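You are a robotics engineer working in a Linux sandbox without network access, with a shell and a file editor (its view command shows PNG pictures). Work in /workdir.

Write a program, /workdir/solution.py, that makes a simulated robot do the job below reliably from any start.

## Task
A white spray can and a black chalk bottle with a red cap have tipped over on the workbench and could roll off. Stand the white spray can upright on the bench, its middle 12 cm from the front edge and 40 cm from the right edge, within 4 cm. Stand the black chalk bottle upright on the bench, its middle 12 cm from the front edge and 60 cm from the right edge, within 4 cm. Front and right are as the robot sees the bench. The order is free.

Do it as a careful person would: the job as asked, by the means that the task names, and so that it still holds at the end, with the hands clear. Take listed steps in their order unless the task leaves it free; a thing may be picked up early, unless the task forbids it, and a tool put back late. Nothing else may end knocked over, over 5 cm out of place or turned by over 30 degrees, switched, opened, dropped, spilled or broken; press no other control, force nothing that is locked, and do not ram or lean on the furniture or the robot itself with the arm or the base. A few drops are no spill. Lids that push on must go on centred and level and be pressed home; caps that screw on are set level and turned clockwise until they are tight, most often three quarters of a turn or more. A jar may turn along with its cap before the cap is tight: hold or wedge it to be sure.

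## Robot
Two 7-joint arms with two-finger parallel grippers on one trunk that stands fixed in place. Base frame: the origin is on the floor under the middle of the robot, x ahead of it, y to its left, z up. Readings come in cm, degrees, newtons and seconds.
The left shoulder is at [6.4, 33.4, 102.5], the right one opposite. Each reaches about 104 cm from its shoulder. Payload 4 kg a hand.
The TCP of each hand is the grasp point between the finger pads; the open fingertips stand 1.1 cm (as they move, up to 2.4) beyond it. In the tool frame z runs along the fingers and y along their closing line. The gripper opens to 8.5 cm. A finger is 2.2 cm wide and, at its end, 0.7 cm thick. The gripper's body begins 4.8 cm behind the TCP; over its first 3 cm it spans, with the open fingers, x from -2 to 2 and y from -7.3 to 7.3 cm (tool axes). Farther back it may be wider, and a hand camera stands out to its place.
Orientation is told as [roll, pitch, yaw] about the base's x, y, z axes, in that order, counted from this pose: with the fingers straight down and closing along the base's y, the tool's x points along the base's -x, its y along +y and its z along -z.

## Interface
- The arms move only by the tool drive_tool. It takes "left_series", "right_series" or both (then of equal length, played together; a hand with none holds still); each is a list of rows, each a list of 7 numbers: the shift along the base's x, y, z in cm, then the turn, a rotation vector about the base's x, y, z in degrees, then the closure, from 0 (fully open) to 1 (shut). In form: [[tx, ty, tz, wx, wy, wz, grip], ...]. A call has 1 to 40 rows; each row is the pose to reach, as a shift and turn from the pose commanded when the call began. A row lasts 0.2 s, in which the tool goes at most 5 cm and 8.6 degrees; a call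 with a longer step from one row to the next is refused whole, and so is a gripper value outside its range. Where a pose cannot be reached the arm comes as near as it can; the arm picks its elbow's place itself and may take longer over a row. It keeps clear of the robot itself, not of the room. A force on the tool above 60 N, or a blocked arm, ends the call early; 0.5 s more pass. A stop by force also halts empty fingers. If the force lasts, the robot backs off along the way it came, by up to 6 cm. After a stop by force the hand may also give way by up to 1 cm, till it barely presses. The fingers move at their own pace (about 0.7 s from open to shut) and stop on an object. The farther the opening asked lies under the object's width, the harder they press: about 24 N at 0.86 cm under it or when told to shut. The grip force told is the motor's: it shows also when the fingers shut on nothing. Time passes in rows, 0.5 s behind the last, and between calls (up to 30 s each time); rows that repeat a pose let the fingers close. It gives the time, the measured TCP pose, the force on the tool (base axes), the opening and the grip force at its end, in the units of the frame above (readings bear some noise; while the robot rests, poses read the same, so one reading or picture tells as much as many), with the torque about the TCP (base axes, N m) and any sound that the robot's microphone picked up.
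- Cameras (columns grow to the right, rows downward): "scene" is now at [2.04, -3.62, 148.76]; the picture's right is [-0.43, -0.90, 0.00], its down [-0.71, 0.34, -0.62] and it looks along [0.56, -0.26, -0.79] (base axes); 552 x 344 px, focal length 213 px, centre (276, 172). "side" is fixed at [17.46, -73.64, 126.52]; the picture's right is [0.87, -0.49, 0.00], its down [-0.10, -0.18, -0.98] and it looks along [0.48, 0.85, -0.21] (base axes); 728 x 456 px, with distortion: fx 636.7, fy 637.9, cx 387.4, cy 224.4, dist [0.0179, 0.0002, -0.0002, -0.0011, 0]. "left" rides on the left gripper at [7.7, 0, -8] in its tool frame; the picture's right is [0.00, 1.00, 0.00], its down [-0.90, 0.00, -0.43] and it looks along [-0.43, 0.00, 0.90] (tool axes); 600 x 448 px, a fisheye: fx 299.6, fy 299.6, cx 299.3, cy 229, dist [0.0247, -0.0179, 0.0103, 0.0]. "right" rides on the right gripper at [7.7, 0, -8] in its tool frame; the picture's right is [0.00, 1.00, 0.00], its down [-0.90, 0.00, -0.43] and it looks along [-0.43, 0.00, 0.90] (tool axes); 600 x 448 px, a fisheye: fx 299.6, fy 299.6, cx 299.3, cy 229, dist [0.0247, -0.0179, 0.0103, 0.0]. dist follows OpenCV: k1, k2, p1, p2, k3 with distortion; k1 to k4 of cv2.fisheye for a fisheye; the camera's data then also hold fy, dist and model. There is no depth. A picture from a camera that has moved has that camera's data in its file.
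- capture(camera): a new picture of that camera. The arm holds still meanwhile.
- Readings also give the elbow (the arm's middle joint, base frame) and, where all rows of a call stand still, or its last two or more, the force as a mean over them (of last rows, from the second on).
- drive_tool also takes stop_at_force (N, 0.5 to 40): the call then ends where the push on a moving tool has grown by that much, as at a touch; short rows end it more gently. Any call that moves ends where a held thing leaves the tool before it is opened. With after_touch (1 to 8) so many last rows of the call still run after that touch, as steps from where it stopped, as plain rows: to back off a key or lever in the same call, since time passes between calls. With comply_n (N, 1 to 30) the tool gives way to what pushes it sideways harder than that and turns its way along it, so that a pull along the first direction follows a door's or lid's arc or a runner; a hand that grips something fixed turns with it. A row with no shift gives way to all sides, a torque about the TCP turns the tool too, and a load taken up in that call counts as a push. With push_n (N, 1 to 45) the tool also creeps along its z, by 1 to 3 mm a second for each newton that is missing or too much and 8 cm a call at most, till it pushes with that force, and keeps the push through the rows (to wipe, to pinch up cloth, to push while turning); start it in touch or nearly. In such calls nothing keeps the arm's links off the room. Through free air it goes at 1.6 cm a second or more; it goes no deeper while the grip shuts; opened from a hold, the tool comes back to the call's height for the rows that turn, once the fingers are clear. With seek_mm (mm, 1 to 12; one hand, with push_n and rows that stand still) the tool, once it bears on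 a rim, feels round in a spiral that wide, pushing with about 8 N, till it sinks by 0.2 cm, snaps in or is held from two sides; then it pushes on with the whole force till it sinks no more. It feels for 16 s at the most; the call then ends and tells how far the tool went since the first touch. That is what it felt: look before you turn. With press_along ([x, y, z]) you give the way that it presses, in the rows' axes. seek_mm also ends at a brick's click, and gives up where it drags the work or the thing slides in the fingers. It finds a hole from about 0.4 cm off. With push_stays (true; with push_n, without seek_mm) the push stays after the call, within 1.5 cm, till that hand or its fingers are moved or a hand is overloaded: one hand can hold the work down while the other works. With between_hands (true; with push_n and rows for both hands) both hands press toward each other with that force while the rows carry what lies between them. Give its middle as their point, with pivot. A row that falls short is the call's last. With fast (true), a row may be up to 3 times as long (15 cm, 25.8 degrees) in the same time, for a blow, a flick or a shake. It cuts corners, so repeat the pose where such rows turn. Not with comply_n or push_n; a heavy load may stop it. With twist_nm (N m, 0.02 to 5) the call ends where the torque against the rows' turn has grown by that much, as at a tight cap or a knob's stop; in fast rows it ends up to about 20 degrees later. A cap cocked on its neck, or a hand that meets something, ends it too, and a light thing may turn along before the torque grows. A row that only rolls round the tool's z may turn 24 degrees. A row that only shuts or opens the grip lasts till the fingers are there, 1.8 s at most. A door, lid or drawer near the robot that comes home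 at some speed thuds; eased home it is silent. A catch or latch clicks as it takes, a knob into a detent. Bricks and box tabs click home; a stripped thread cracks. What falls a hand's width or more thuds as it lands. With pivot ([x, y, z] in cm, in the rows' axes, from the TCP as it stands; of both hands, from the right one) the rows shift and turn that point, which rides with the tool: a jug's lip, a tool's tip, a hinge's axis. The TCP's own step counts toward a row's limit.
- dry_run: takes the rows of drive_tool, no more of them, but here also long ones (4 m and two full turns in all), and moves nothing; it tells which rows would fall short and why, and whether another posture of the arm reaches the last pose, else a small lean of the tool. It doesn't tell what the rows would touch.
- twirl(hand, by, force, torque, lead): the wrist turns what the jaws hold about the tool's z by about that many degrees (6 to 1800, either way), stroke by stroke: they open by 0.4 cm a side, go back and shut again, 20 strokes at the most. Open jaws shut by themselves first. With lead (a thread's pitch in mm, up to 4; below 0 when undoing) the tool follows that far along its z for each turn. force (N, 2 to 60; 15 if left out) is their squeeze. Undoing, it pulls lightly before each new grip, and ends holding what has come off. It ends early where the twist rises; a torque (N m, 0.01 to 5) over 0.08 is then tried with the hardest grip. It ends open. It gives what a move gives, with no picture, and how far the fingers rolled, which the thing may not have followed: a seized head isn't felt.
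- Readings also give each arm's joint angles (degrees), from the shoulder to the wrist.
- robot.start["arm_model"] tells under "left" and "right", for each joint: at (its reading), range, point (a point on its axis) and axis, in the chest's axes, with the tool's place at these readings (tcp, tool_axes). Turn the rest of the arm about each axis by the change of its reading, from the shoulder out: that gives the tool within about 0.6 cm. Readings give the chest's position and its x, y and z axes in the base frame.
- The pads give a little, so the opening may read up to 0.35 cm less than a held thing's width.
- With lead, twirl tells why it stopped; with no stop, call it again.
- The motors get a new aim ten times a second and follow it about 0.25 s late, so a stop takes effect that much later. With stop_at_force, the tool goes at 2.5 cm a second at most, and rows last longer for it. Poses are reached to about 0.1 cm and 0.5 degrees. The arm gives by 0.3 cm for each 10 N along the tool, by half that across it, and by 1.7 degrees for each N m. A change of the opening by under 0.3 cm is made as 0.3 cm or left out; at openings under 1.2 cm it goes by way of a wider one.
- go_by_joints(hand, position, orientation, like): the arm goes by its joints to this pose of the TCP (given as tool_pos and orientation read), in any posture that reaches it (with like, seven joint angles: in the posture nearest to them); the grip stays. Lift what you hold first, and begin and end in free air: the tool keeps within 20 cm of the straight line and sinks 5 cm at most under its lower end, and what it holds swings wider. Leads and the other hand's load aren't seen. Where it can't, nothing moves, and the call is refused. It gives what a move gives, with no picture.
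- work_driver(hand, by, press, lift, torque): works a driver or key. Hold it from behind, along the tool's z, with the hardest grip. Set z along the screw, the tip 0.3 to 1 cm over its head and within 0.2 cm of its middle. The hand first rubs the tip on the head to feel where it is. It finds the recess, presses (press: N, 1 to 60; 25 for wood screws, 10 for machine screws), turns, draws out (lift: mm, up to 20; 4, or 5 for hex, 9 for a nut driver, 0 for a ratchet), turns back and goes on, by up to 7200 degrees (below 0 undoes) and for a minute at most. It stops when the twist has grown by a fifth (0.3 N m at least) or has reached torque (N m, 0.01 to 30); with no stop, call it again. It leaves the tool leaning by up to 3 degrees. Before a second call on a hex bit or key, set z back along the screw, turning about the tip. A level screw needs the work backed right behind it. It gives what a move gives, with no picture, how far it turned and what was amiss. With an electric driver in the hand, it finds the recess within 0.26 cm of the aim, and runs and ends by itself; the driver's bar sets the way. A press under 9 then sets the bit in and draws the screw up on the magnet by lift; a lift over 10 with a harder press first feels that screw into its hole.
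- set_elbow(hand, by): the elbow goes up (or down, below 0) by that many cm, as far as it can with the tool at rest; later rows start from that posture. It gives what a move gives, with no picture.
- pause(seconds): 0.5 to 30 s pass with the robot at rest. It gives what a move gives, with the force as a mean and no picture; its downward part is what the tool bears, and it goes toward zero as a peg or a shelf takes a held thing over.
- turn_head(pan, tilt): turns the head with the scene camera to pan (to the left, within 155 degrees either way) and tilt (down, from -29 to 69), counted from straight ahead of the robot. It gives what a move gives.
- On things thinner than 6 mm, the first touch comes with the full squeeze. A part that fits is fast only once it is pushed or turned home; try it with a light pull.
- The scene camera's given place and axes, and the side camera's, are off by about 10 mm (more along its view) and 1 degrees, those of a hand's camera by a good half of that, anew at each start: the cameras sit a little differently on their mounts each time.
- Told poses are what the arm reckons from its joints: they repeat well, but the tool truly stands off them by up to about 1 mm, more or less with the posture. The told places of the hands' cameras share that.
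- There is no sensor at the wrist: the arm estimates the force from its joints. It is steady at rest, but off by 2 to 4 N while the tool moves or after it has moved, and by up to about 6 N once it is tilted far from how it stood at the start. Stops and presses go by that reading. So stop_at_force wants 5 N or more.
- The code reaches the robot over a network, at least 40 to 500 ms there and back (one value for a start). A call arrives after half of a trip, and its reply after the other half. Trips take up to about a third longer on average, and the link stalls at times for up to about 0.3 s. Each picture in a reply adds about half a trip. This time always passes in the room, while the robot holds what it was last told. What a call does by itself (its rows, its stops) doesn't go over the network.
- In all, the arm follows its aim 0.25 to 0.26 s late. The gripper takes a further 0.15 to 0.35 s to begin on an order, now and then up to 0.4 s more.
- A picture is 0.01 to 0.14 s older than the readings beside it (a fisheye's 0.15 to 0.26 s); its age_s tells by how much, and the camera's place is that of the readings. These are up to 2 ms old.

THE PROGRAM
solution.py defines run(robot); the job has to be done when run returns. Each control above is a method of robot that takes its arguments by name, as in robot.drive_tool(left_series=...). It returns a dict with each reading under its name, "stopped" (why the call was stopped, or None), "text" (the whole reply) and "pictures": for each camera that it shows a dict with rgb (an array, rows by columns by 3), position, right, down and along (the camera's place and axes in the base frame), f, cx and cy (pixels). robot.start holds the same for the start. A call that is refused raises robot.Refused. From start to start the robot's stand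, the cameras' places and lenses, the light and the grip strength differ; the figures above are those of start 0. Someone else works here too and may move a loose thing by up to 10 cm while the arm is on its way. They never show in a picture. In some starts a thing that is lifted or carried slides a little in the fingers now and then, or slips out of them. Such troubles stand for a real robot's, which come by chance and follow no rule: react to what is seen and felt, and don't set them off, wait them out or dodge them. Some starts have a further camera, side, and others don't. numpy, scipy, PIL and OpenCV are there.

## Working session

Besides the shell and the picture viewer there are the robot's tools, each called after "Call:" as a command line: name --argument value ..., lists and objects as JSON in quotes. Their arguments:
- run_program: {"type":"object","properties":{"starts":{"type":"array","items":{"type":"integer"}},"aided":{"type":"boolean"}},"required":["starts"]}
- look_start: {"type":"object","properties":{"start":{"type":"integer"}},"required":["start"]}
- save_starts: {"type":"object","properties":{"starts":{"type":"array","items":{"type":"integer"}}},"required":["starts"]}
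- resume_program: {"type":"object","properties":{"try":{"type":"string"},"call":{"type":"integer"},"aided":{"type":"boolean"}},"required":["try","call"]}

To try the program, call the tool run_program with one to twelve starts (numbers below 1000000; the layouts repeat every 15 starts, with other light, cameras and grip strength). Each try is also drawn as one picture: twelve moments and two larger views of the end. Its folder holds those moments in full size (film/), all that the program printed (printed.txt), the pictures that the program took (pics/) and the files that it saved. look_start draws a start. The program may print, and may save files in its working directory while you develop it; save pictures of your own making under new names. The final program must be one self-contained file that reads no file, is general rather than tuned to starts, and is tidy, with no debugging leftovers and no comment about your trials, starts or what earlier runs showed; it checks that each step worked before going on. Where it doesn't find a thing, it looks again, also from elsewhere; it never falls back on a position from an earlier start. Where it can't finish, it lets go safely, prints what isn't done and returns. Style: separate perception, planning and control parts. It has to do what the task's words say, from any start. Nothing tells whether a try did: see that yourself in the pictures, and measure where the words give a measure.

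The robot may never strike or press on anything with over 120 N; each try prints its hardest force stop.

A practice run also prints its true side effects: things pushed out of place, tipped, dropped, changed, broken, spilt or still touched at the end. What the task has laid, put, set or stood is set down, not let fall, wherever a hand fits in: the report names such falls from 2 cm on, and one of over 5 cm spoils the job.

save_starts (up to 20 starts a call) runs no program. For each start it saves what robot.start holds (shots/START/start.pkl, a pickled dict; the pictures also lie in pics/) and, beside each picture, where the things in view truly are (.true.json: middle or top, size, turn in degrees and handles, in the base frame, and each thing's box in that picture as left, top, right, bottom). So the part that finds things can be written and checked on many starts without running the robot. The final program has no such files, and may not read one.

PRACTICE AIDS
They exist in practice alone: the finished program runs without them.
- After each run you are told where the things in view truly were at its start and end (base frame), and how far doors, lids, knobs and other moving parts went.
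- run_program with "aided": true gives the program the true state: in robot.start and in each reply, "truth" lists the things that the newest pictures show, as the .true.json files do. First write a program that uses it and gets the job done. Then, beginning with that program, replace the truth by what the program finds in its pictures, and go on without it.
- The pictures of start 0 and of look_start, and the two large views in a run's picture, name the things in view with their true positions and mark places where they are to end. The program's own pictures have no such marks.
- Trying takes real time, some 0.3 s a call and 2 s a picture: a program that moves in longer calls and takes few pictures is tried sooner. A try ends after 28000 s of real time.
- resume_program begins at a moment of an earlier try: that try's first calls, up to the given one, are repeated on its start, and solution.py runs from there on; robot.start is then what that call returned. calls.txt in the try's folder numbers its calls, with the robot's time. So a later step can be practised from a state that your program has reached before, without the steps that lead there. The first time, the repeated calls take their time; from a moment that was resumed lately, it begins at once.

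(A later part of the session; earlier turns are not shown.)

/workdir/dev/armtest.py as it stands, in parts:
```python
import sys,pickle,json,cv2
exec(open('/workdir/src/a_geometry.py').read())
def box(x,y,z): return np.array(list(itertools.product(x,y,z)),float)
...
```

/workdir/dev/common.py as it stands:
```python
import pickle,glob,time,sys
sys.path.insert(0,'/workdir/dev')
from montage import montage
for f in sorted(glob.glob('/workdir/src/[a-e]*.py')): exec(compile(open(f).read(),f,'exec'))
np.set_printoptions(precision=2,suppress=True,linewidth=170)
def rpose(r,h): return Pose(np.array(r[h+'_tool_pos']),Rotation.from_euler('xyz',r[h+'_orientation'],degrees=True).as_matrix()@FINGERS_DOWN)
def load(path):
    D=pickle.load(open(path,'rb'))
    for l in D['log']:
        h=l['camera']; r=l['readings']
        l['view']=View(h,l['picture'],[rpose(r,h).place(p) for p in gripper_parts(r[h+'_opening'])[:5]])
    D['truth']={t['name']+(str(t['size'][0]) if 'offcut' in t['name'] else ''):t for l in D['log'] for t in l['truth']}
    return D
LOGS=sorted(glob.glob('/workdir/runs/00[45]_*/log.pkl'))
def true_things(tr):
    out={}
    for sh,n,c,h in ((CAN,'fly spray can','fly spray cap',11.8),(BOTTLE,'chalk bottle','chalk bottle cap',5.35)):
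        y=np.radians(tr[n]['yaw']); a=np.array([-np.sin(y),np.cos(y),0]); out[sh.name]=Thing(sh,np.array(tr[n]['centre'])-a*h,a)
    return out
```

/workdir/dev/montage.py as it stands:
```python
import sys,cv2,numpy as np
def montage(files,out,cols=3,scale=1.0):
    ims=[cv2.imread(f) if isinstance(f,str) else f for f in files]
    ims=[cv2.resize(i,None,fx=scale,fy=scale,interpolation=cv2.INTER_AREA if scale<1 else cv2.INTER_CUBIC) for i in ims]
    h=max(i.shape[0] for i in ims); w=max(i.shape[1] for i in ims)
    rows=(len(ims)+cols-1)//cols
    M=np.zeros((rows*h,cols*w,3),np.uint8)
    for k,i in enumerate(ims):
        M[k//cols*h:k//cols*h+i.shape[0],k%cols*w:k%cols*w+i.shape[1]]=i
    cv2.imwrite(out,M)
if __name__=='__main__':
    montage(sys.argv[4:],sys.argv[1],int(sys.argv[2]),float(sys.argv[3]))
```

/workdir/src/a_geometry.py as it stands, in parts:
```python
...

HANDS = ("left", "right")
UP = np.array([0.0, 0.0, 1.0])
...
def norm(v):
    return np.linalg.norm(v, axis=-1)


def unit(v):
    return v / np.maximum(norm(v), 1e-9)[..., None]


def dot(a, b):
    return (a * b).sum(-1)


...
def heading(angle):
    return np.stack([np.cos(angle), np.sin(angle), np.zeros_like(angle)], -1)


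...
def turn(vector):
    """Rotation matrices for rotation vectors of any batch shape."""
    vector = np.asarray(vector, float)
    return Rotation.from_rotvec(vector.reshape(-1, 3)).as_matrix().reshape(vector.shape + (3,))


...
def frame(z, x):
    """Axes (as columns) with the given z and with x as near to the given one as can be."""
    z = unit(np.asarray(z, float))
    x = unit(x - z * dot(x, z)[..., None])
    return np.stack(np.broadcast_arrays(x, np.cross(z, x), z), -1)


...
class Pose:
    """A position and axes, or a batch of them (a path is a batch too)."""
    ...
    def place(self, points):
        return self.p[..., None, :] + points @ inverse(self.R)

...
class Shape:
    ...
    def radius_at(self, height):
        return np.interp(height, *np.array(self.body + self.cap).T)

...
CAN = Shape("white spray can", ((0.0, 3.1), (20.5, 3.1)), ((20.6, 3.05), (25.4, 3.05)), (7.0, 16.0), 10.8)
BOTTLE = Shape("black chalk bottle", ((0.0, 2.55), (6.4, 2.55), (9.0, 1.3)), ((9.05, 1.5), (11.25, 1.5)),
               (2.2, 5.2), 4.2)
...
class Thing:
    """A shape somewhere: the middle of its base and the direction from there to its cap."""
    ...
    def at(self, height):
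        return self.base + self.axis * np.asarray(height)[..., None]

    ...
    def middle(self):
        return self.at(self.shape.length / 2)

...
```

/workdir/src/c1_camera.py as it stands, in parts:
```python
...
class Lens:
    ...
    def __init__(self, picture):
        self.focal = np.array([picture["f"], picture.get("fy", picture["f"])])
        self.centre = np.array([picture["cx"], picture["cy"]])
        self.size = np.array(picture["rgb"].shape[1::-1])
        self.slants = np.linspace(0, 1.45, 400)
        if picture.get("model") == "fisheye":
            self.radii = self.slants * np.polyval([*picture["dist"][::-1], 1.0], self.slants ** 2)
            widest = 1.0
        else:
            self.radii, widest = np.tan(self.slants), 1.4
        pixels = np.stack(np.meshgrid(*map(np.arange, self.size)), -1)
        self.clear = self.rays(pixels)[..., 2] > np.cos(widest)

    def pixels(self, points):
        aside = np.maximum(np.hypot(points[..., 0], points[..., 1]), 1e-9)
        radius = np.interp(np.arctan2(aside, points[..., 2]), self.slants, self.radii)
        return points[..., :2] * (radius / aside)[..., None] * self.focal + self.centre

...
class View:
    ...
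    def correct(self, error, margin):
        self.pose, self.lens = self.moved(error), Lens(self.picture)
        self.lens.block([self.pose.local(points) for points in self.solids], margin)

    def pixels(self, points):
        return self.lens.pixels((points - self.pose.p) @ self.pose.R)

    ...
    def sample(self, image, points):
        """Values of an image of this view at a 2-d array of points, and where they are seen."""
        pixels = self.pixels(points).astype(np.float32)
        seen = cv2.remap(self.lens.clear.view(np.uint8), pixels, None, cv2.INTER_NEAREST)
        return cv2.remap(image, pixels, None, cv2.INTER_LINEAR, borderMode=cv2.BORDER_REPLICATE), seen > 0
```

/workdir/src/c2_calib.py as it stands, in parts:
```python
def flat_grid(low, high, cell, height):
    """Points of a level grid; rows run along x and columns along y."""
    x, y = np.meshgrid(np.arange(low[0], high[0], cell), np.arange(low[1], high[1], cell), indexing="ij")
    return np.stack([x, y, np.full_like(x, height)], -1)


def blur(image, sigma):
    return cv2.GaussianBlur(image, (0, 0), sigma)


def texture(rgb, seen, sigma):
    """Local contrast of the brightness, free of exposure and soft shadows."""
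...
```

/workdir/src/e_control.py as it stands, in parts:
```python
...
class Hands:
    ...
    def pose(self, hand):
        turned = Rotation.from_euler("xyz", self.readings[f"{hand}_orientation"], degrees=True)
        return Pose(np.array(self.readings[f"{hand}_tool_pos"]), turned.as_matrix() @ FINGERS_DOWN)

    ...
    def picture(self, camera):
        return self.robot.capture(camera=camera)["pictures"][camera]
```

```bash
cd /workdir/src; cat > c4_sweep.py <<'E'

def agreement(views, layers, grid, window):
    """How well the views agree on a surface at the grid: correlation, colour spread and number of views."""
    count, total, squares = (np.zeros(grid.shape[:2] + (4,), np.float32) for _ in range(3))
    for view, layer in zip(views, layers):
        values, seen = view.sample(layer, grid)
        values *= seen[..., None]
        count += seen[..., None]
        total += values
        squares += values ** 2
    others = np.maximum(count - 1, 0)
    shared = blur(((total ** 2 - squares) / np.maximum(count, 1))[..., 0], window)
    whole = blur((others * squares / np.maximum(count, 1))[..., 0], window)
    variance = (squares - total ** 2 / np.maximum(count, 1)) / np.maximum(others, 1)
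    return shared / (whole + 0.05), np.sqrt(np.maximum(variance[..., 1:], 0).mean(-1)), count[..., 0]


def matching_layers(view):
    return np.dstack([texture(view.rgb, view.lens.clear, 4), view.colours])


def smooth_costs(costs, step_cost, jump_cost):
    """Semi-global smoothing of a cost volume (rows by columns by heights)."""
    total = np.zeros_like(costs)
    for axis, direction in itertools.product((0, 1), (1, -1)):
        lines, sums = (np.moveaxis(volume, axis, 0)[::direction] for volume in (costs, total))
        run = np.zeros_like(lines[0])
        for line, out in zip(lines, sums):
            run -= run.min(-1, keepdims=True)
            run = line + np.minimum(np.minimum(run, ndimage.minimum_filter1d(run, 3) + step_cost), jump_cost)
            out += run
    return total


def sweep_heights(views, grid, highest):
    """Height of the surface over each point of a grid on the bench, and where enough views show it."""
    layers = [matching_layers(view) for view in views]
    heights = np.arange(0, highest, 0.4, dtype=np.float32)
    costs, counts = [], []
    for height in heights:
        correlation, spread, count = agreement(views, layers, grid + UP * height, 1.6)
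        cost = 1 - np.clip(correlation, 0, 1) + blur(np.minimum(spread / 0.25, 1), 0.8) + 0.3 / np.maximum(count, 1)
        costs.append(np.where(count >= 3, cost, 1.6) + 0.008 * height)
        counts.append(count)
    best = smooth_costs(np.stack(costs, -1).astype(np.float32), 0.5, 2.5).argmin(-1)
    return cv2.medianBlur(heights[best], 5), counts[0] >= 3

E
python3 - <<'E'
s=open('c1_camera.py').read()
s+='''    def balance(self, top):
        """Log colours relative to the bench's wood, which fills most of the view near the camera."""
        logs = np.log(self.rgb + 8)
        ahead = np.r_[max(self.pose.p[0], 60.0), self.pose.p[1]]
        values, seen = self.sample(logs, flat_grid(ahead - (15, 40), ahead + (15, 40), 1.0, top))
        self.colours = logs - np.median(values[seen] if seen.any() else logs[self.lens.clear], 0)

'''
open('c1_camera.py','w').write(s)
E
cat >> ../dev/common.py <<'E'
def ready(p):
    D=load(p); z,e=pickle.load(open(p.replace('log.pkl','cal.pkl'),'rb'))
    for l in D['log']: l['view'].correct(e[l['camera']],0.3); l['view'].balance(z)
    D['z']=z; return D
def hcolor(H,grid,tr,scale=2):
    im=cv2.applyColorMap(np.clip(np.sqrt(np.maximum(H,0)/28)*255,0,255).astype('uint8'),cv2.COLORMAP_TURBO)
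    im=cv2.resize(im,None,fx=scale,fy=scale,interpolation=cv2.INTER_NEAREST); cell=grid[1,0,0]-grid[0,0,0]
    for n,t in tr.items():
        if 'size' in t and 'centre' in t:
            sz=t['size']; y=np.radians(t['yaw'])
            if t['tilt']==90: sz=[sz[0],sz[2]]
            c=np.array([[-1,-1],[1,-1],[1,1],[-1,1]])*np.array(sz[:2])/2@np.array([[np.cos(y),np.sin(y)],[-np.sin(y),np.cos(y)]])+t['centre'][:2]
            uv=((c-grid[0,0,:2])/cell+.5)[:,::-1]*scale
            cv2.polylines(im,[uv.astype(np.int32)],True,(255,255,255),1)
    return im[::-1,::-1].copy()
E
cat > ../dev/t_dsm.py <<'E'
from common import *
ims=[]
for p in LOGS:
    D=ready(p); V=[l['view'] for l in D['log']]; c=np.array(D['truth']['chalk bottle']['centre'])
    g=flat_grid(c-25,c+25,.25,D['z']); t=time.time(); H,ok=sweep_heights(V[15:],g,14); print(time.time()-t)
    ims.append(hcolor(H*ok,g,D['truth'],3))
montage(ims,'m1.png',3)
ims=[]
for p in LOGS:
    D=ready(p); V=[l['view'] for l in D['log']]
    g=flat_grid((35,-80),(115,70),.5,D['z']); t=time.time(); H,ok=sweep_heights(V[:10],g,28); print(time.time()-t)
    ims.append(hcolor(H*ok,g,D['truth'],2))
montage(ims,'m2.png',3)
E
cd ../dev; python3 t_dsm.py
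```

```text
0.7708730697631836
0.7259509563446045
0.7534346580505371
0.712348461151123
0.7007019519805908
0.6948552131652832
2.7298026084899902
2.739670515060425
2.8481433391571045
2.777656316757202
2.725043296813965
2.659827709197998
```

View /workdir/dev/m1.png

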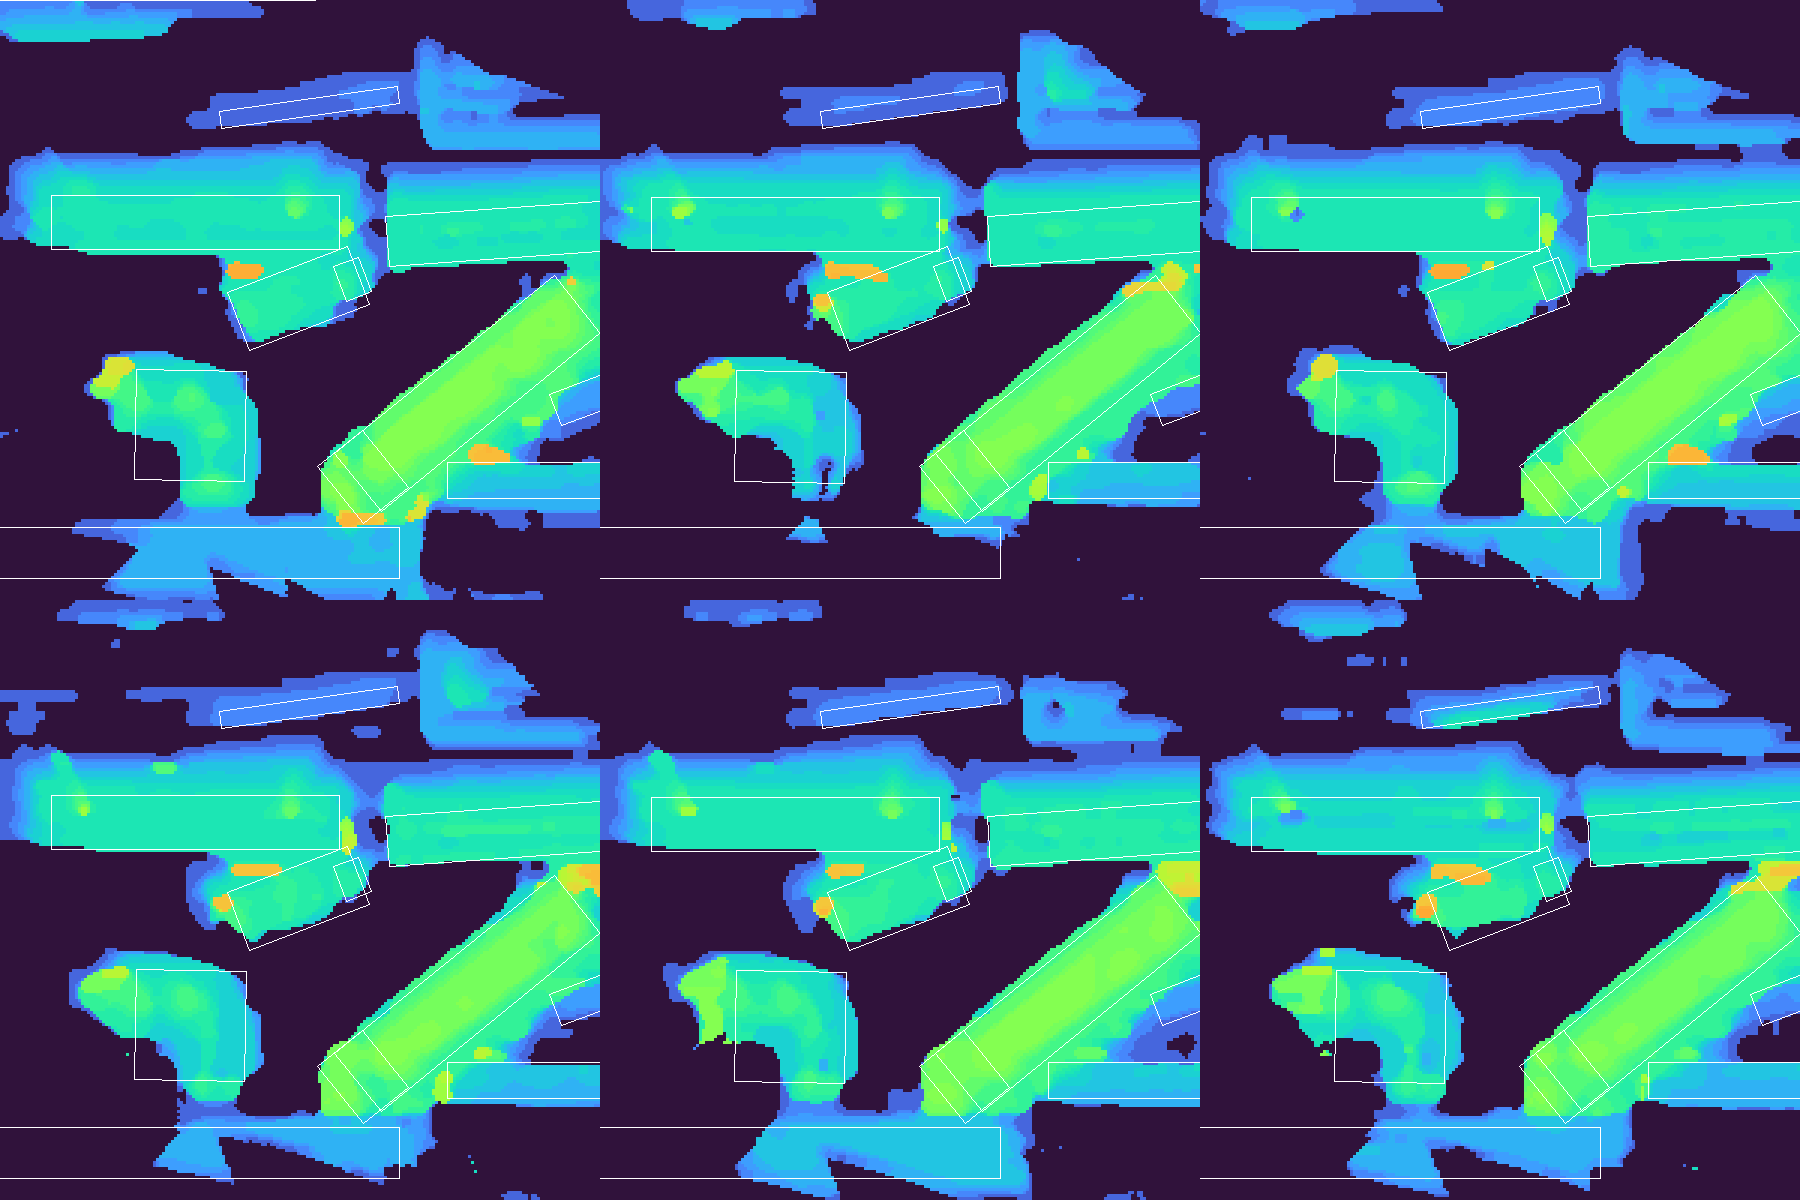

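View /workdir/dev/m2.png

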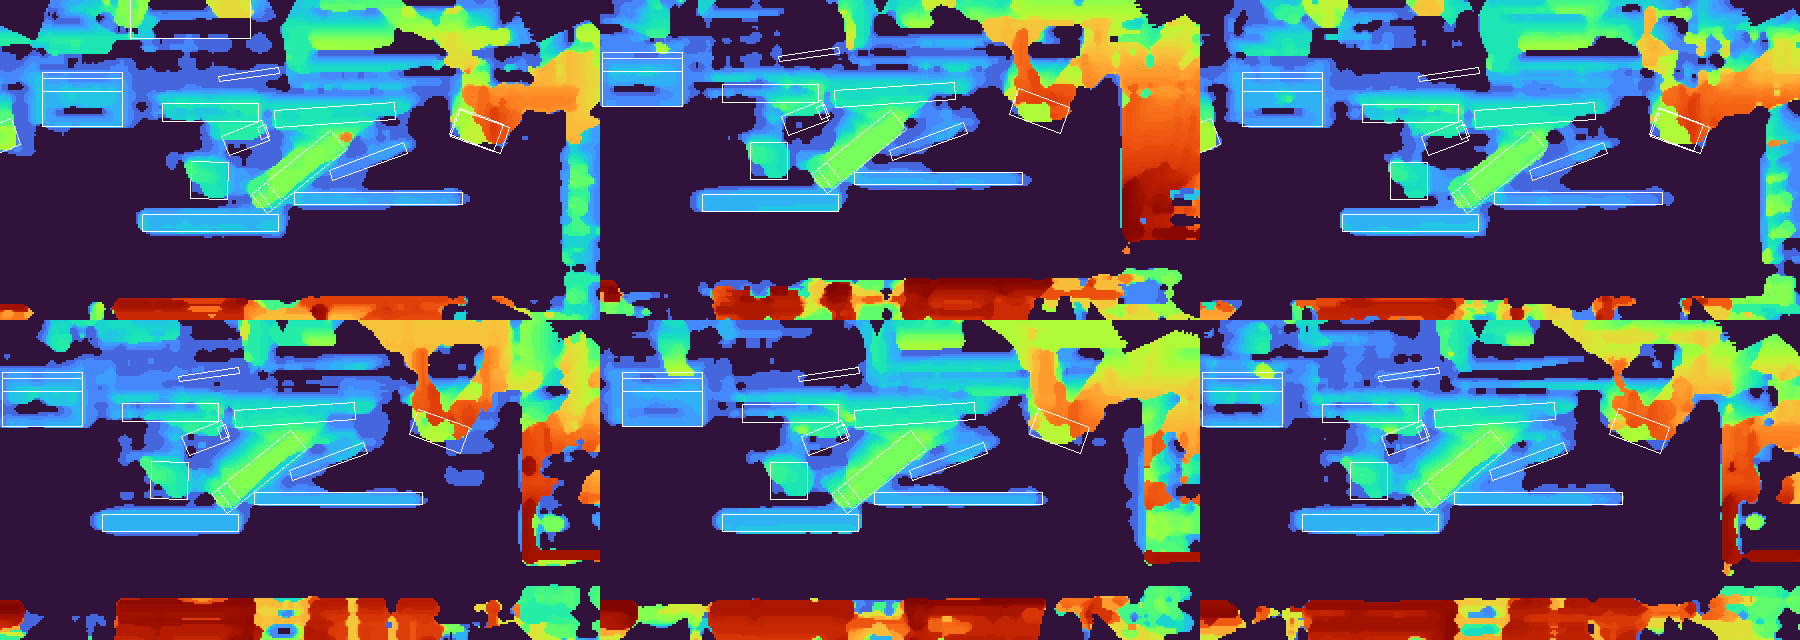

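```bash
cd /workdir/dev; cat > t_col.py <<'E'
from common import *
import matplotlib
E
cat > t_col.py <<'E'
from common import *
for p in LOGS:
    D=ready(p); T=true_things(D['truth']); print(p)
    for idx in ((0,2,),(6,),(10,12,13),):
        out={}
        for i in idx:
            v=D['log'][i]['view']
            for nm,th,s0,s1,r in (('can',T[CAN.name],1,19,2),('cancap',T[CAN.name],21.5,24.5,2),('bot',T[BOTTLE.name],.7,6,1.7),('botcap',T[BOTTLE.name],9.8,10.8,.7)):
                s,u=np.meshgrid(np.linspace(s0,s1,20),np.linspace(-r,r,9))
                side=unit(np.cross(th.axis,th.middle-v.pose.p)); P=th.at(s)+side*u[...,None]
                c,seen=v.sample(v.colours,P); out.setdefault(nm,[]).append(c[seen])
            g=flat_grid(T[CAN.name].middle-(30,40,0),T[CAN.name].middle+(-16,40,0),.5,88); c,seen=v.sample(v.colours,g); out.setdefault('wood',[]).append(c[seen])
        line=''
        for nm,c in out.items():
            c=np.concatenate(c)
            if len(c)==0: continue
            f=np.column_stack([c[:,1],c[:,2]-c[:,0],c[:,0]-c[:,1]]); q=np.percentile(f,[5,50,95],axis=0)
            line+=f' {nm}: '+' '.join(f'{k}[{q[0,j]:.2f} {q[1,j]:.2f} {q[2,j]:.2f}]'.replace('0.','.') for j,k in enumerate('lnr') if not(k=='r' and nm in('cancap','can')))
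        print(line)
E
python3 t_col.py
```

```text
/workdir/runs/004_start0/log.pkl
 can: l[-.13 .33 .41] n[.34 .38 .83] cancap: l[-.38 .04 .13] n[.31 .45 .47] bot: l[-1.32 -1.01 -.76] n[.23 .40 .44] r[-.18 -.15 -.07] botcap: l[-1.11 -.73 -.61] n[-.69 -.59 -.27] r[.46 .68 .74] wood: l[-.28 -.09 .04] n[-.12 -.04 .02] r[-.01 .02 .05]
 can: l[.07 .36 .48] n[.34 .38 .41] cancap: l[-.25 .07 .30] n[.39 .46 .48] bot: l[-1.29 -.91 -.33] n[.21 .41 .46] r[-.19 -.16 -.06] botcap: l[-.80 -.61 -.48] n[-.74 -.62 -.54] r[.63 .70 .76] wood: l[-.16 -.02 .11] n[-.09 -.01 .04] r[-.02 .01 .04]
 can: l[-.09 .39 .51] n[.33 .38 1.05] cancap: l[-.12 .11 .35] n[.40 .44 .48] bot: l[-1.22 -.89 -.32] n[.24 .39 .47] r[-.19 -.15 -.07] botcap: l[-.78 -.62 -.46] n[-.72 -.66 -.55] r[.65 .72 .77] wood: l[-.21 -.01 .11] n[-.14 -.04 .02] r[-.01 .02 .07]
/workdir/runs/005_start1/log.pkl
 can: l[.11 .22 .23] n[.38 .46 .54] cancap: l[-.34 .11 .22] n[.27 .43 .48] bot: l[-1.32 -.95 -.55] n[.12 .35 .38] r[-.13 -.10 -.01] botcap: l[-.95 -.64 -.47] n[-.75 -.54 -.38] r[.47 .61 .77] wood: l[-.21 -.03 .09] n[-.13 -.02 .09] r[-.08 .01 .06]
 can: l[-.05 .21 .22] n[.28 .51 .60] cancap: l[-.40 -.01 .22] n[.29 .45 .53] bot: l[-1.31 -1.03 -.31] n[.04 .34 .42] r[-.15 -.11 .01] botcap: l[-1.00 -.71 -.47] n[-.78 -.61 -.36] r[.47 .66 .76] wood: l[-.16 -.01 .13] n[-.11 .00 .15] r[-.12 .01 .06]
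 can: l[-.10 .28 .28] n[.39 .48 .87] cancap: l[-.16 .11 .28] n[.38 .44 .51] bot: l[-1.21 -.91 -.26] n[.20 .35 .42] r[-.16 -.12 -.04] botcap: l[-.83 -.61 -.44] n[-.75 -.60 -.40] r[.49 .65 .76] wood: l[-.20 -.02 .11] n[-.13 -.03 .09] r[-.07 .01 .06]
/workdir/runs/005_start15/log.pkl
 can: l[-.10 .19 .23] n[.35 .37 .89] cancap: l[-.32 .08 .15] n[.27 .40 .43] bot: l[-1.34 -1.01 -.72] n[.15 .34 .38] r[-.14 -.11 -.01] botcap: l[-1.20 -.79 -.64] n[-.73 -.60 -.23] r[.38 .66 .76] wood: l[-.27 -.08 .04] n[-.13 -.05 .02] r[-.01 .03 .07]
 can: l[-.03 .17 .18] n[.30 .36 .38] cancap: l[-.39 .02 .18] n[.33 .39 .45] bot: l[-1.32 -.98 -.21] n[.12 .37 .42] r[-.16 -.13 -.02] botcap: l[-.91 -.59 -.42] n[-.75 -.54 -.34] r[.44 .61 .76] wood: l[-.16 -.02 .11] n[-.10 -.01 .08] r[-.08 .01 .05]
 can: l[-.08 .22 .31] n[.34 .37 1.00] cancap: l[-.27 .09 .29] n[.38 .41 .46] bot: l[-1.28 -.94 -.25] n[.18 .36 .42] r[-.17 -.12 -.04] botcap: l[-.91 -.63 -.43] n[-.76 -.61 -.44] r[.53 .66 .76] wood: l[-.20 -.02 .11] n[-.13 -.04 .03] r[-.03 .02 .06]
/workdir/runs/005_start16/log.pkl
 can: l[.13 .47 .57] n[.39 .42 .55] cancap: l[-.18 .11 .23] n[.37 .49 .50] bot: l[-1.33 -.97 -.64] n[.23 .42 .47] r[-.19 -.15 -.07] botcap: l[-.99 -.70 -.57] n[-.77 -.67 -.46] r[.59 .75 .80] wood: l[-.21 -.03 .11] n[-.11 -.02 .04] r[-.02 .01 .06]
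 can: l[-.03 .32 .57] n[.30 .43 .45] cancap: l[-.39 .01 .38] n[.33 .50 .52] bot: l[-1.28 -.92 -.22] n[.15 .43 .50] r[-.20 -.16 -.05] botcap: l[-.97 -.73 -.45] n[-.74 -.62 -.49] r[.61 .69 .77] wood: l[-.17 .04 .16] n[-.08 .01 .06] r[-.03 -.00 .04]
 can: l[-.07 .43 .56] n[.38 .42 1.19] cancap: l[-.26 .08 .32] n[.42 .47 .51] bot: l[-1.34 -.93 -.33] n[.24 .42 .49] r[-.20 -.15 -.07] botcap: l[-.91 -.61 -.47] n[-.74 -.66 -.52] r[.64 .74 .78] wood: l[-.35 -.06 .11] n[-.13 -.04 .03] r[-.02 .02 .07]
/workdir/runs/005_start2/log.pkl
 can: l[-.04 .44 .52] n[.40 .44 .90] cancap: l[-.36 .09 .20] n[.31 .48 .49] bot: l[-1.34 -.95 -.67] n[.22 .41 .44] r[-.17 -.15 -.06] botcap: l[-1.02 -.65 -.56] n[-.69 -.60 -.35] r[.50 .69 .76] wood: l[-.25 -.03 .11] n[-.11 -.02 .04] r[-.01 .01 .05]
 can: l[-.03 .31 .50] n[.36 .45 .47] cancap: l[-.36 .03 .33] n[.40 .50 .52] bot: l[-1.39 -1.04 -.32] n[.20 .45 .48] r[-.20 -.16 -.06] botcap: l[-.94 -.64 -.49] n[-.72 -.55 -.46] r[.60 .67 .76] wood: l[-.24 .02 .14] n[-.08 .01 .06] r[-.03 -.00 .04]
 can: l[-.11 .41 .51] n[.39 .42 1.21] cancap: l[-.04 .10 .31] n[.44 .47 .49] bot: l[-1.27 -.95 -.33] n[.29 .41 .45] r[-.18 -.15 -.09] botcap: l[-.77 -.62 -.47] n[-.77 -.64 -.53] r[.65 .72 .79] wood: l[-.25 -.03 .10] n[-.13 -.04 .02] r[-.01 .02 .07]
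/workdir/runs/005_start22/log.pkl
 can: l[.06 .46 .54] n[.40 .43 .75] cancap: l[-.24 .12 .21] n[.34 .48 .50] bot: l[-1.31 -.91 -.65] n[.25 .42 .47] r[-.18 -.15 -.08] botcap: l[-.95 -.68 -.57] n[-.71 -.60 -.35] r[.50 .68 .76] wood: l[-.25 -.02 .11] n[-.11 -.02 .04] r[-.02 .01 .06]
 can: l[-.01 .35 .57] n[.31 .44 .46] cancap: l[-.41 .01 .35] n[.35 .49 .51] bot: l[-1.30 -.98 -.29] n[.18 .42 .50] r[-.20 -.16 -.06] botcap: l[-.83 -.62 -.48] n[-.72 -.60 -.49] r[.61 .68 .76] wood: l[-.17 .04 .15] n[-.07 .01 .06] r[-.03 -.01 .04]
 can: l[-.08 .41 .55] n[.38 .42 1.10] cancap: l[-.22 .11 .35] n[.42 .47 .51] bot: l[-1.28 -.92 -.33] n[.28 .41 .49] r[-.20 -.15 -.08] botcap: l[-.88 -.63 -.47] n[-.73 -.64 -.52] r[.64 .72 .78] wood: l[-.24 -.02 .13] n[-.11 -.03 .03] r[-.02 .01 .06]
```

```bash
cd /workdir/src; cat > c5_things.py <<'E'

def ramp(values, low, high):
    return np.clip((values - low) / (high - low), 0, 1)


def likeness(view, shape):
    """For each pixel, how much it looks like any part of the shape, and like its cap."""
    red, green, blue = np.moveaxis(view.colours, -1, 0)
    if shape is CAN:
        pale = ramp(blue - red, 0.12, 0.32) * ramp(np.maximum(green, blue), -0.75, -0.45)
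        return np.dstack([pale, pale])
    black = ramp(blue - red, 0.04, 0.2) * np.maximum(ramp(green, -0.1, -0.5), 0.6 * ramp(blue - red, 0.25, 0.35))
    cap = ramp(red - green, 0.2, 0.5)
    return np.dstack([np.maximum(black, cap), cap])


def ray_gaps(thing, eyes, rays):
    """By how much rays pass the thing's body and its cap; negative where they hit."""
    offset = eyes - thing.base
    height, climb = dot(offset, thing.axis), dot(rays, thing.axis)
    climb = np.where(np.abs(climb) < 1e-4, 1e-4, climb)
    aside, drift = offset - height[..., None] * thing.axis, rays - climb[..., None] * thing.axis
    square, cross, pace = dot(aside, aside), dot(aside, drift), dot(drift, drift) + 1e-9

    def radial(distance):
        distance = np.maximum(distance, 0)
        return np.sqrt(np.maximum(square + 2 * cross * distance + pace * distance ** 2, 0))

    nearest = np.maximum(-cross / pace, 0)
    passing, gaps = height + climb * nearest, []
    for profile in (thing.shape.body, thing.shape.cap):
        heights, radii = np.array(profile).T
        gap = np.maximum(radial(nearest) - np.interp(passing, heights, radii),
                         np.maximum(heights[0] - passing, passing - heights[-1]))
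        for ring, radius in profile:
            gap = np.minimum(gap, radial((ring - height) / climb) - radius)
        gaps.append(gap)
    return gaps


def silhouette(thing, eyes, rays, softness):
    """Soft masks of the whole thing and of the visible part of its cap."""
    body, cap = (ramp(gap, softness, -softness) for gap in ray_gaps(thing, eyes, rays))
    cap_in_front = dot(rays, thing.axis) < 0
    return np.minimum(body + cap, 1), np.where(cap_in_front, cap, cap * (1 - body))


def pixels_near(thing, views, band, others=()):
    """Eyes, rays and likenesses of a sample of the pixels on the thing and in a band round it."""
    samples = []
    for view in views:
        rays = view.lens.all_rays @ view.pose.R.T
        near = view.lens.clear & (np.minimum(*ray_gaps(thing, view.pose.p, rays)) < band)
        for other in others:
            if norm(other.middle - view.pose.p) < norm(thing.middle - view.pose.p):
                near[near] = np.minimum(*ray_gaps(other, view.pose.p, rays[near])) > 0.4
        index = np.flatnonzero(near)
        index = np.random.default_rng(0).permutation(index)[:3000]
        samples.append((np.tile(view.pose.p, (len(index), 1)), rays.reshape(-1, 3)[index],
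                        likeness(view, thing.shape).reshape(-1, 2)[index]))
    return [np.concatenate(column) for column in zip(*samples)]


def fit_thing(guess, views, leeway, axes=np.eye(3), others=()):
    """The pose near the guess whose outline fits the pictures best, and a match from 0 to 1.

    leeway: the shifts and turns to expect along and about the given axes.
    """
    def posed(change):
        axis = turn(axes @ change[3:]) @ guess.axis
        return Thing(guess.shape, guess.middle + axes @ change[:3] - axis * guess.shape.length / 2, axis)

    def misfit(scaled):
        whole, cap = silhouette(posed(scaled * leeway), eyes, rays, softness)
        parts = [whole - looks[:, 0]] + ([cap - looks[:, 1]] if guess.shape is BOTTLE else [])
        return np.concatenate(parts + [1.5 * scaled])

    scaled = np.zeros(6)
    for band, softness in ((3.0, 0.9), (1.2, 0.2)):
        eyes, rays, looks = pixels_near(posed(scaled * leeway), views, band, others)
        if len(rays) < 150:
            return guess, 0.0
        scaled = optimize.least_squares(misfit, scaled, diff_step=None, max_nfev=25, xtol=1e-4, ftol=1e-5).x
    thing = posed(scaled * leeway)
    whole, cap = silhouette(thing, eyes, rays, softness)

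    def mean(values, weights):
        return (values @ weights + 0.6 * 20) / (weights.sum() + 20)

    fill = min(mean(looks[:, 0], whole), mean(looks[:, 1], cap) + 0.1)
    return thing, float(fill - looks[:, 0] @ (1 - whole) / ((1 - whole).sum() + 20))


def cap_contrast(thing, views):
    """How much darker the can's cap end is than its base end; negative if it is taken the wrong way round."""
    contrasts = []
    for view in views:
        toward = frame(thing.axis, view.pose.p - thing.middle)
        height, angle = np.meshgrid(np.linspace(1.2, 4.2, 10), np.linspace(-0.8, 0.8, 12))
        patch = thing.at(height) + heading(angle) @ toward.T * thing.shape.radius
        ends = [view.sample(view.colours, patch + thing.axis * shift) for shift in (0, thing.shape.length - 5.4)]
        if all(seen.mean() > 0.7 for _, seen in ends):
            contrasts.append(np.subtract(*(np.percentile(colours[seen].mean(-1), 65) for colours, seen in ends)))
    return np.mean(contrasts) if contrasts else 0.0


def spot_candidates(shape, views, top, low, high, count):
    """The likeliest poses of the shape, lying or standing, between two corners on the bench."""
    cell, likes, layers = 0.5, [likeness(view, shape) for view in views], {}
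    grid = flat_grid(low, high, cell, top)

    def layer(height):
        if height not in layers:
            values, seen = map(np.array, zip(*(v.sample(like, grid + UP * height) for v, like in zip(views, likes))))
            layers[height] = blur((values * seen[..., None]).sum(0) / (seen.sum(0)[..., None] + 0.3), 0.7)
        return layers[height]

    def mean_at(points, part):
        total = 0
        for x, y, z in points:
            total += cv2.warpAffine(layer(round(z, 1))[..., part], np.float32([[1, 0, -y / cell], [0, 1, -x / cell]]),
                                    grid.shape[1::-1], flags=cv2.INTER_NEAREST)
        return total / len(points)

    def rows(heights, radii, angles):
        return np.array([(r * np.cos(a), r * np.sin(a), h) for h, r in zip(heights, radii) for a in angles])

    along, found = np.linspace(0.8, shape.length - 0.8, 8), []
    for axis in [*heading(np.arange(36) * np.pi / 18), UP]:
        standing = axis[2] > 0.5
        base = UP * 0.0 if standing else UP * shape.radius - axis * shape.length / 2
        pose = Pose(base, frame(axis, np.array([1.0, 0, 0]) if standing else np.cross(UP, axis)))
        angles = np.arange(4) * np.pi / 2 if standing else (0, np.pi)
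        around = rows(along, shape.radius_at(along) + 2.0, angles)
        ends = np.array([[0, 0, -2.5], [0, 0, shape.length + 2.5]])[standing:]
        score = (np.minimum(mean_at(pose.place(rows(along, shape.radius_at(along) * 0.6, angles)), 0),
                            mean_at(pose.place(rows([shape.length - 1.1], [0.5], angles)), 1) + 0.1)
                 - 0.5 * mean_at(pose.place(around), 0) - 0.2 * mean_at(pose.place(ends), 0))
        for _ in range(count):
            row, column = np.unravel_index(score.argmax(), score.shape)
            found.append((score[row, column], Thing(shape, grid[row, column] + base, axis)))
            score[max(row - 12, 0):row + 13, max(column - 12, 0):column + 13] = -1
    best = []
    for score, thing in sorted(found, key=lambda entry: -entry[0]):
        if score > 0.2 and all(norm(thing.middle - other.middle) > 4.0 for other in best):
            best.append(thing); print('   cand',round(score,2),thing.middle,thing.axis) if VERBOSE and len(best)<=count else 0 #DEBUG
    return best[:count]


RESTING_LEEWAY = np.array([3.0, 3.0, 0.3, 0.08, 0.08, 0.5])


def find_thing(shape, views, top, low, high, others=()):
    """The shape's pose between two corners on the bench, or None."""
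    fits = [fit_thing(guess, views, RESTING_LEEWAY, others=others)
            for guess in spot_candidates(shape, views, top, low, high, 3)]
    if VERBOSE: print('   fits',[(t.middle.round(1),round(m,2)) for t,m in fits]) #DEBUG
    thing, match = max(fits, key=lambda fit: fit[1], default=(None, 0.0))
    if match < 0.5:
        return None
    if VERBOSE and shape is CAN: print('   cap',cap_contrast(thing, views)) #DEBUG
    if shape is CAN and cap_contrast(thing, views) < 0:
        return Thing(shape, thing.at(shape.length), -thing.axis)
    return thing

E
python3 - <<'E'
s=open('c1_camera.py').read()
s=s.replace('''        pixels = np.stack(np.meshgrid(*map(np.arange, self.size)), -1)
        self.clear = self.rays(pixels)[..., 2] > np.cos(widest)
''','''        self.all_rays = self.rays(np.stack(np.meshgrid(*map(np.arange, self.size)), -1)).astype(np.float32)
        self.clear = self.all_rays[..., 2] > np.cos(widest)
''')
open('c1_camera.py','w').write(s)
s=open('a_geometry.py').read()
s=s.replace('HANDS = (','VERBOSE = False #DEBUG\nHANDS = (')
open('a_geometry.py','w').write(s)
E
cat >> ../dev/common.py <<'E'
def overlay(v,things,crop=None,half=130,scale=2):
    im=np.clip(v.picture['rgb'][...,::-1].astype(float)*(0.7+0.3*v.lens.clear[...,None]),0,255).astype('uint8')
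    im=cv2.resize(im,None,fx=scale,fy=scale,interpolation=cv2.INTER_CUBIC)
    rays=v.lens.all_rays@v.pose.R.T
    for th,col in zip(things,[(0,255,0),(255,0,255),(255,255,0),(0,255,255)]):
        for g in ray_gaps(th,v.pose.p,rays):
            m=(cv2.resize(g.astype('float32').clip(-3,3),None,fx=scale,fy=scale)<0).astype('uint8')
            cv2.drawContours(im,cv2.findContours(m,cv2.RETR_LIST,cv2.CHAIN_APPROX_NONE)[0],-1,col,1)
    if crop is not None:
        c=v.pixels(crop[None])[0]*scale; im=cv2.getRectSubPix(im,(2*half*scale,)*2,(float(round(c[0])),float(round(c[1]))))
    return im
def err(th,tr):
    d=th.at(th.shape.length/2)-tr.middle; n=np.cross(UP,tr.axis)
    return np.array([d@tr.axis,d@n,d[2],np.degrees(th.axis@n),np.degrees(th.axis[2])])
E
cat > ../dev/t_find.py <<'E'
import common
from common import *
common.VERBOSE=True
ims=[]
for p in LOGS:
    D=ready(p); T=true_things(D['truth']); V=[l['view'] for l in D['log']]; print(p)
    for sh,sl in ((CAN,slice(10,15)),(BOTTLE,slice(15,20))):
        common.VERBOSE=p in LOGS[1:3]
        t=time.time(); th=find_thing(sh,V[:10],D['z'],(40,-70),(115,90)); t1=time.time()
        t2,m=fit_thing(th,V[sl],RESTING_LEEWAY); t3,m3=fit_thing(T[sh.name],V[sl][:1],RESTING_LEEWAY*[1,1,.2,.1,.1,1])
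        print(sh.name,err(th,T[sh.name]),err(t2,T[sh.name]),round(m,2),err(t3,T[sh.name]),round(m3,2),round(t1-t,1),round(time.time()-t1,1))
        if p in (LOGS[1],LOGS[3]):
            for v in V[sl][:3]: ims.append(overlay(v,[t2],t2.middle,*((150,1) if sh is CAN else (75,2))))
montage(ims,'m1.png',6)
E
cd ../dev; python3 t_find.py
```

```text
/workdir/runs/004_start0/log.pklTraceback (most recent call last):
  File "/workdir/dev/t_find.py", line 9, in <module>
    t=time.time(); th=find_thing(sh,V[:10],D['z'],(40,-70),(115,90)); t1=time.time()
                      ~~~~~~~~~~^^^^^^^^^^^^^^^^^^^^^^^^^^^^^^^^^^^^
  File "/workdir/src/c5_things.py", line 156, in find_thing
    for guess in spot_candidates(shape, views, top, low, high, 3)]
                 ~~~~~~~~~~~~~~~^^^^^^^^^^^^^^^^^^^^^^^^^^^^^^^^^
  File "/workdir/src/c5_things.py", line 135, in spot_candidates
    ends = np.array([[0, 0, -2.5], [0, 0, shape.length + 2.5]])[standing:]
           ~~~~~~~~~~~~~~~~~~~~~~~~~~~~~~~~~~~~~~~~~~~~~~~~~~~~^^^^^^^^^^^
TypeError: slice indices must be integers or None or have an __index__ method
```

View /workdir/dev/m1.png

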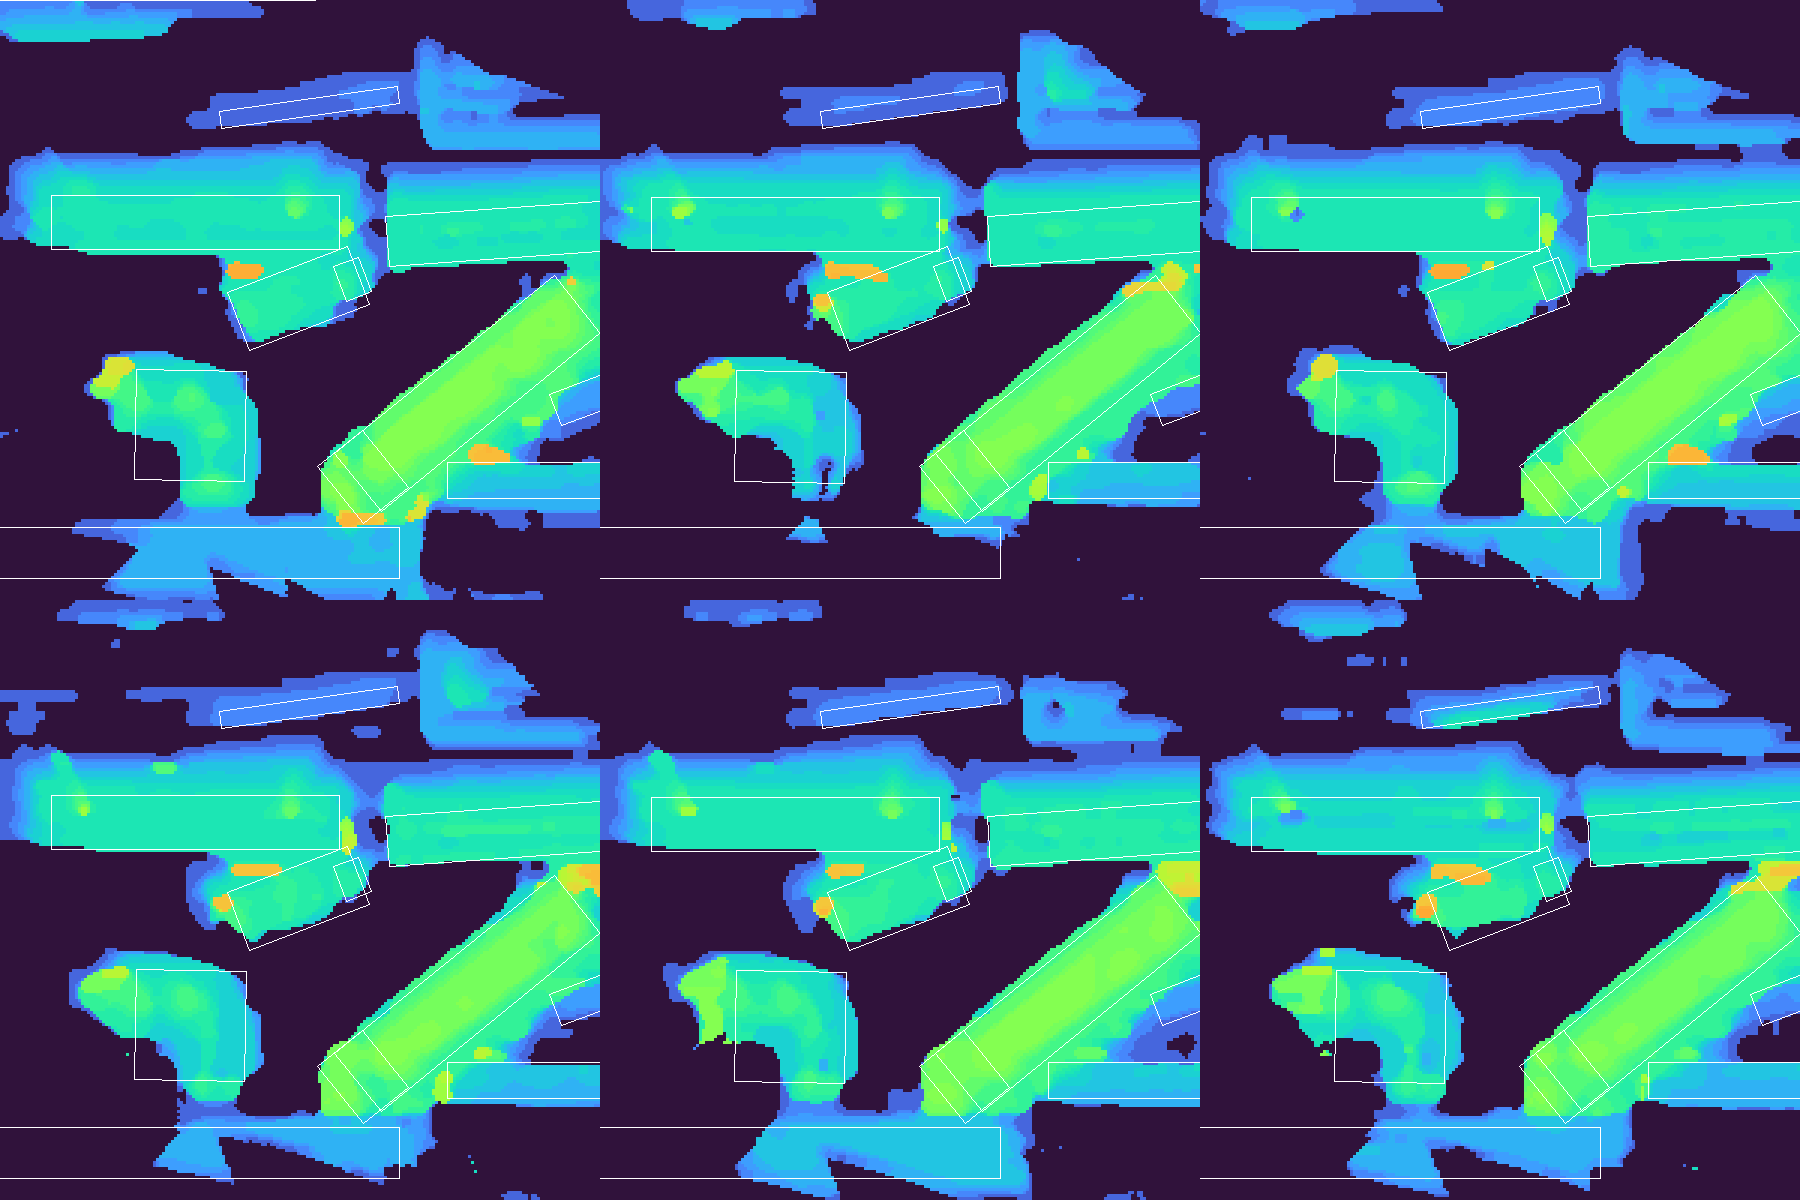

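```bash
cd /workdir/dev; sed -i 's/standing = axis\[2\] > 0.5/standing = bool(axis[2] > 0.5)/' ../src/c5_things.py; python3 t_find.py
```

```text
/workdir/runs/004_start0/log.pkl
white spray can [ 0.03 -0.08  0.42  0.2   0.17] [-0.07  0.02  0.25  0.03  0.4 ] 0.92 [ 0.05  0.1  -0.02 -0.12 -0.03] 0.93 6.3 1.3
black chalk bottle [ 0.    0.14  0.22 -4.27  3.44] [ 0.07 -0.01  0.15 -1.54  0.48] 0.83 [ 0.09 -0.08 -0.03 -1.14 -0.09] 0.89 7.4 1.3
/workdir/runs/005_start1/log.pkl
   cand 0.85 [77.5   5.   91.21] [-0.64  0.77  0.  ]
   cand 0.74 [111.    31.5   91.21] [-0. -1.  0.]
   cand 0.6 [104.5   -7.5   91.21] [-0. -1.  0.]
   fits [(array([76.9,  5. , 91.7]), 0.84), (array([113.2,  31.1,  90.8]), 0.49), (array([104.2,  -8.2,  92.6]), 0.38)]
   cap 0.08206887
white spray can [-0.06 -0.15  0.61  0.35  2.33] [-0.08 -0.15  0.24  0.11  0.69] 0.86 [-0.01 -0.1  -0.01  0.21  0.  ] 0.92 5.7 1.2
   cand 0.83 [86.   18.   90.66] [ 0.17 -0.98  0.  ]
   cand 0.42 [ 79.   -17.5   90.66] [ 0.5  -0.87  0.  ]
   cand 0.33 [98.   15.5  90.66] [ 0.34 -0.94  0.  ]
   fits [(array([85.3, 18.1, 91.4]), 0.69), (array([ 81. , -16.6,  90.4]), 0.24), (array([102.1,  17.1,  88.9]), 0.21)]
black chalk bottle [  0.1   -0.     0.86   1.48 -11.52] [ 0.03  0.11  0.24 -1.45 -3.25] 0.72 [ 0.07  0.08 -0.07 -0.86 -0.15] 0.87 7.9 1.8
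/workdir/runs/005_start15/log.pkl
   cand 0.88 [72.   -5.   91.24] [-0.64  0.77  0.  ]
   cand 0.6 [106.    22.5   91.24] [-0. -1.  0.]
   cand 0.6 [ 99.   -17.    91.24] [0. 1. 0.]
   fits [(array([71.8, -4.9, 91.6]), 0.85), (array([108.1,  20.7,  90.4]), 0.51), (array([ 98.6, -18.9,  93. ]), 0.29)]
   cap 0.05597057
white spray can [ 0.03 -0.05  0.46  0.05  0.85] [-0.02 -0.07  0.27  0.08  0.45] 0.9 [ 0.01 -0.09 -0.   -0.1  -0.03] 0.92 6.4 1.0
   cand 0.83 [80.5   8.   90.69] [ 0.34 -0.94  0.  ]
   cand 0.43 [ 74.5  -27.5   90.69] [ 0.5  -0.87  0.  ]
   cand 0.35 [93.    5.5  90.69] [ 0.34 -0.94  0.  ]
   fits [(array([80.3,  8. , 91.1]), 0.73), (array([ 76.7, -27.2,  89.3]), 0.36), (array([97.1,  7.4, 89.2]), 0.23)]
black chalk bottle [  0.24  -0.11   0.58   1.39 -10.12] [ 0.2  -0.04  0.26 -1.09 -2.72] 0.79 [ 0.16 -0.11 -0.05 -0.98 -0.04] 0.88 8.1 1.8
/workdir/runs/005_start16/log.pkl
white spray can [ 0.08 -0.14  0.44  0.16  0.31] [-0.09 -0.08  0.17 -0.13  0.48] 0.92 [-0.04 -0.06 -0.02 -0.17  0.02] 0.93 4.7 0.9
black chalk bottle [ 0.    0.07  0.32 -2.19 -0.06] [ 0.07  0.02  0.04 -1.84  0.11] 0.83 [ 0.09  0.01 -0.04 -1.02 -0.09] 0.88 5.3 1.1
/workdir/runs/005_start2/log.pkl
white spray can [-0.1  -0.09  0.14  0.06  0.3 ] [-0.06 -0.04 -0.02 -0.1   0.19] 0.92 [-0.06 -0.   -0.06 -0.27  0.09] 0.94 4.5 1.0
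black chalk bottle [ 0.18 -0.09  0.39  0.1  -4.96] [ 0.16  0.05 -0.02 -2.02  0.24] 0.82 [ 0.14 -0.01 -0.05 -1.4  -0.14] 0.89 5.2 1.7
/workdir/runs/005_start22/log.pkl
white spray can [-0.07 -0.13  0.34  0.43  0.47] [-0.29  0.04 -0.15 -0.04  0.62] 0.91 [-0.3   0.17 -0.05 -0.34  0.13] 0.93 4.4 0.9
black chalk bottle [ 0.16 -0.06  0.25 -1.6  -1.37] [ 0.33  0.01 -0.11 -1.27 -1.9 ] 0.84 [ 0.33 -0.05 -0.06 -1.   -0.2 ] 0.86 4.9 1.2
```

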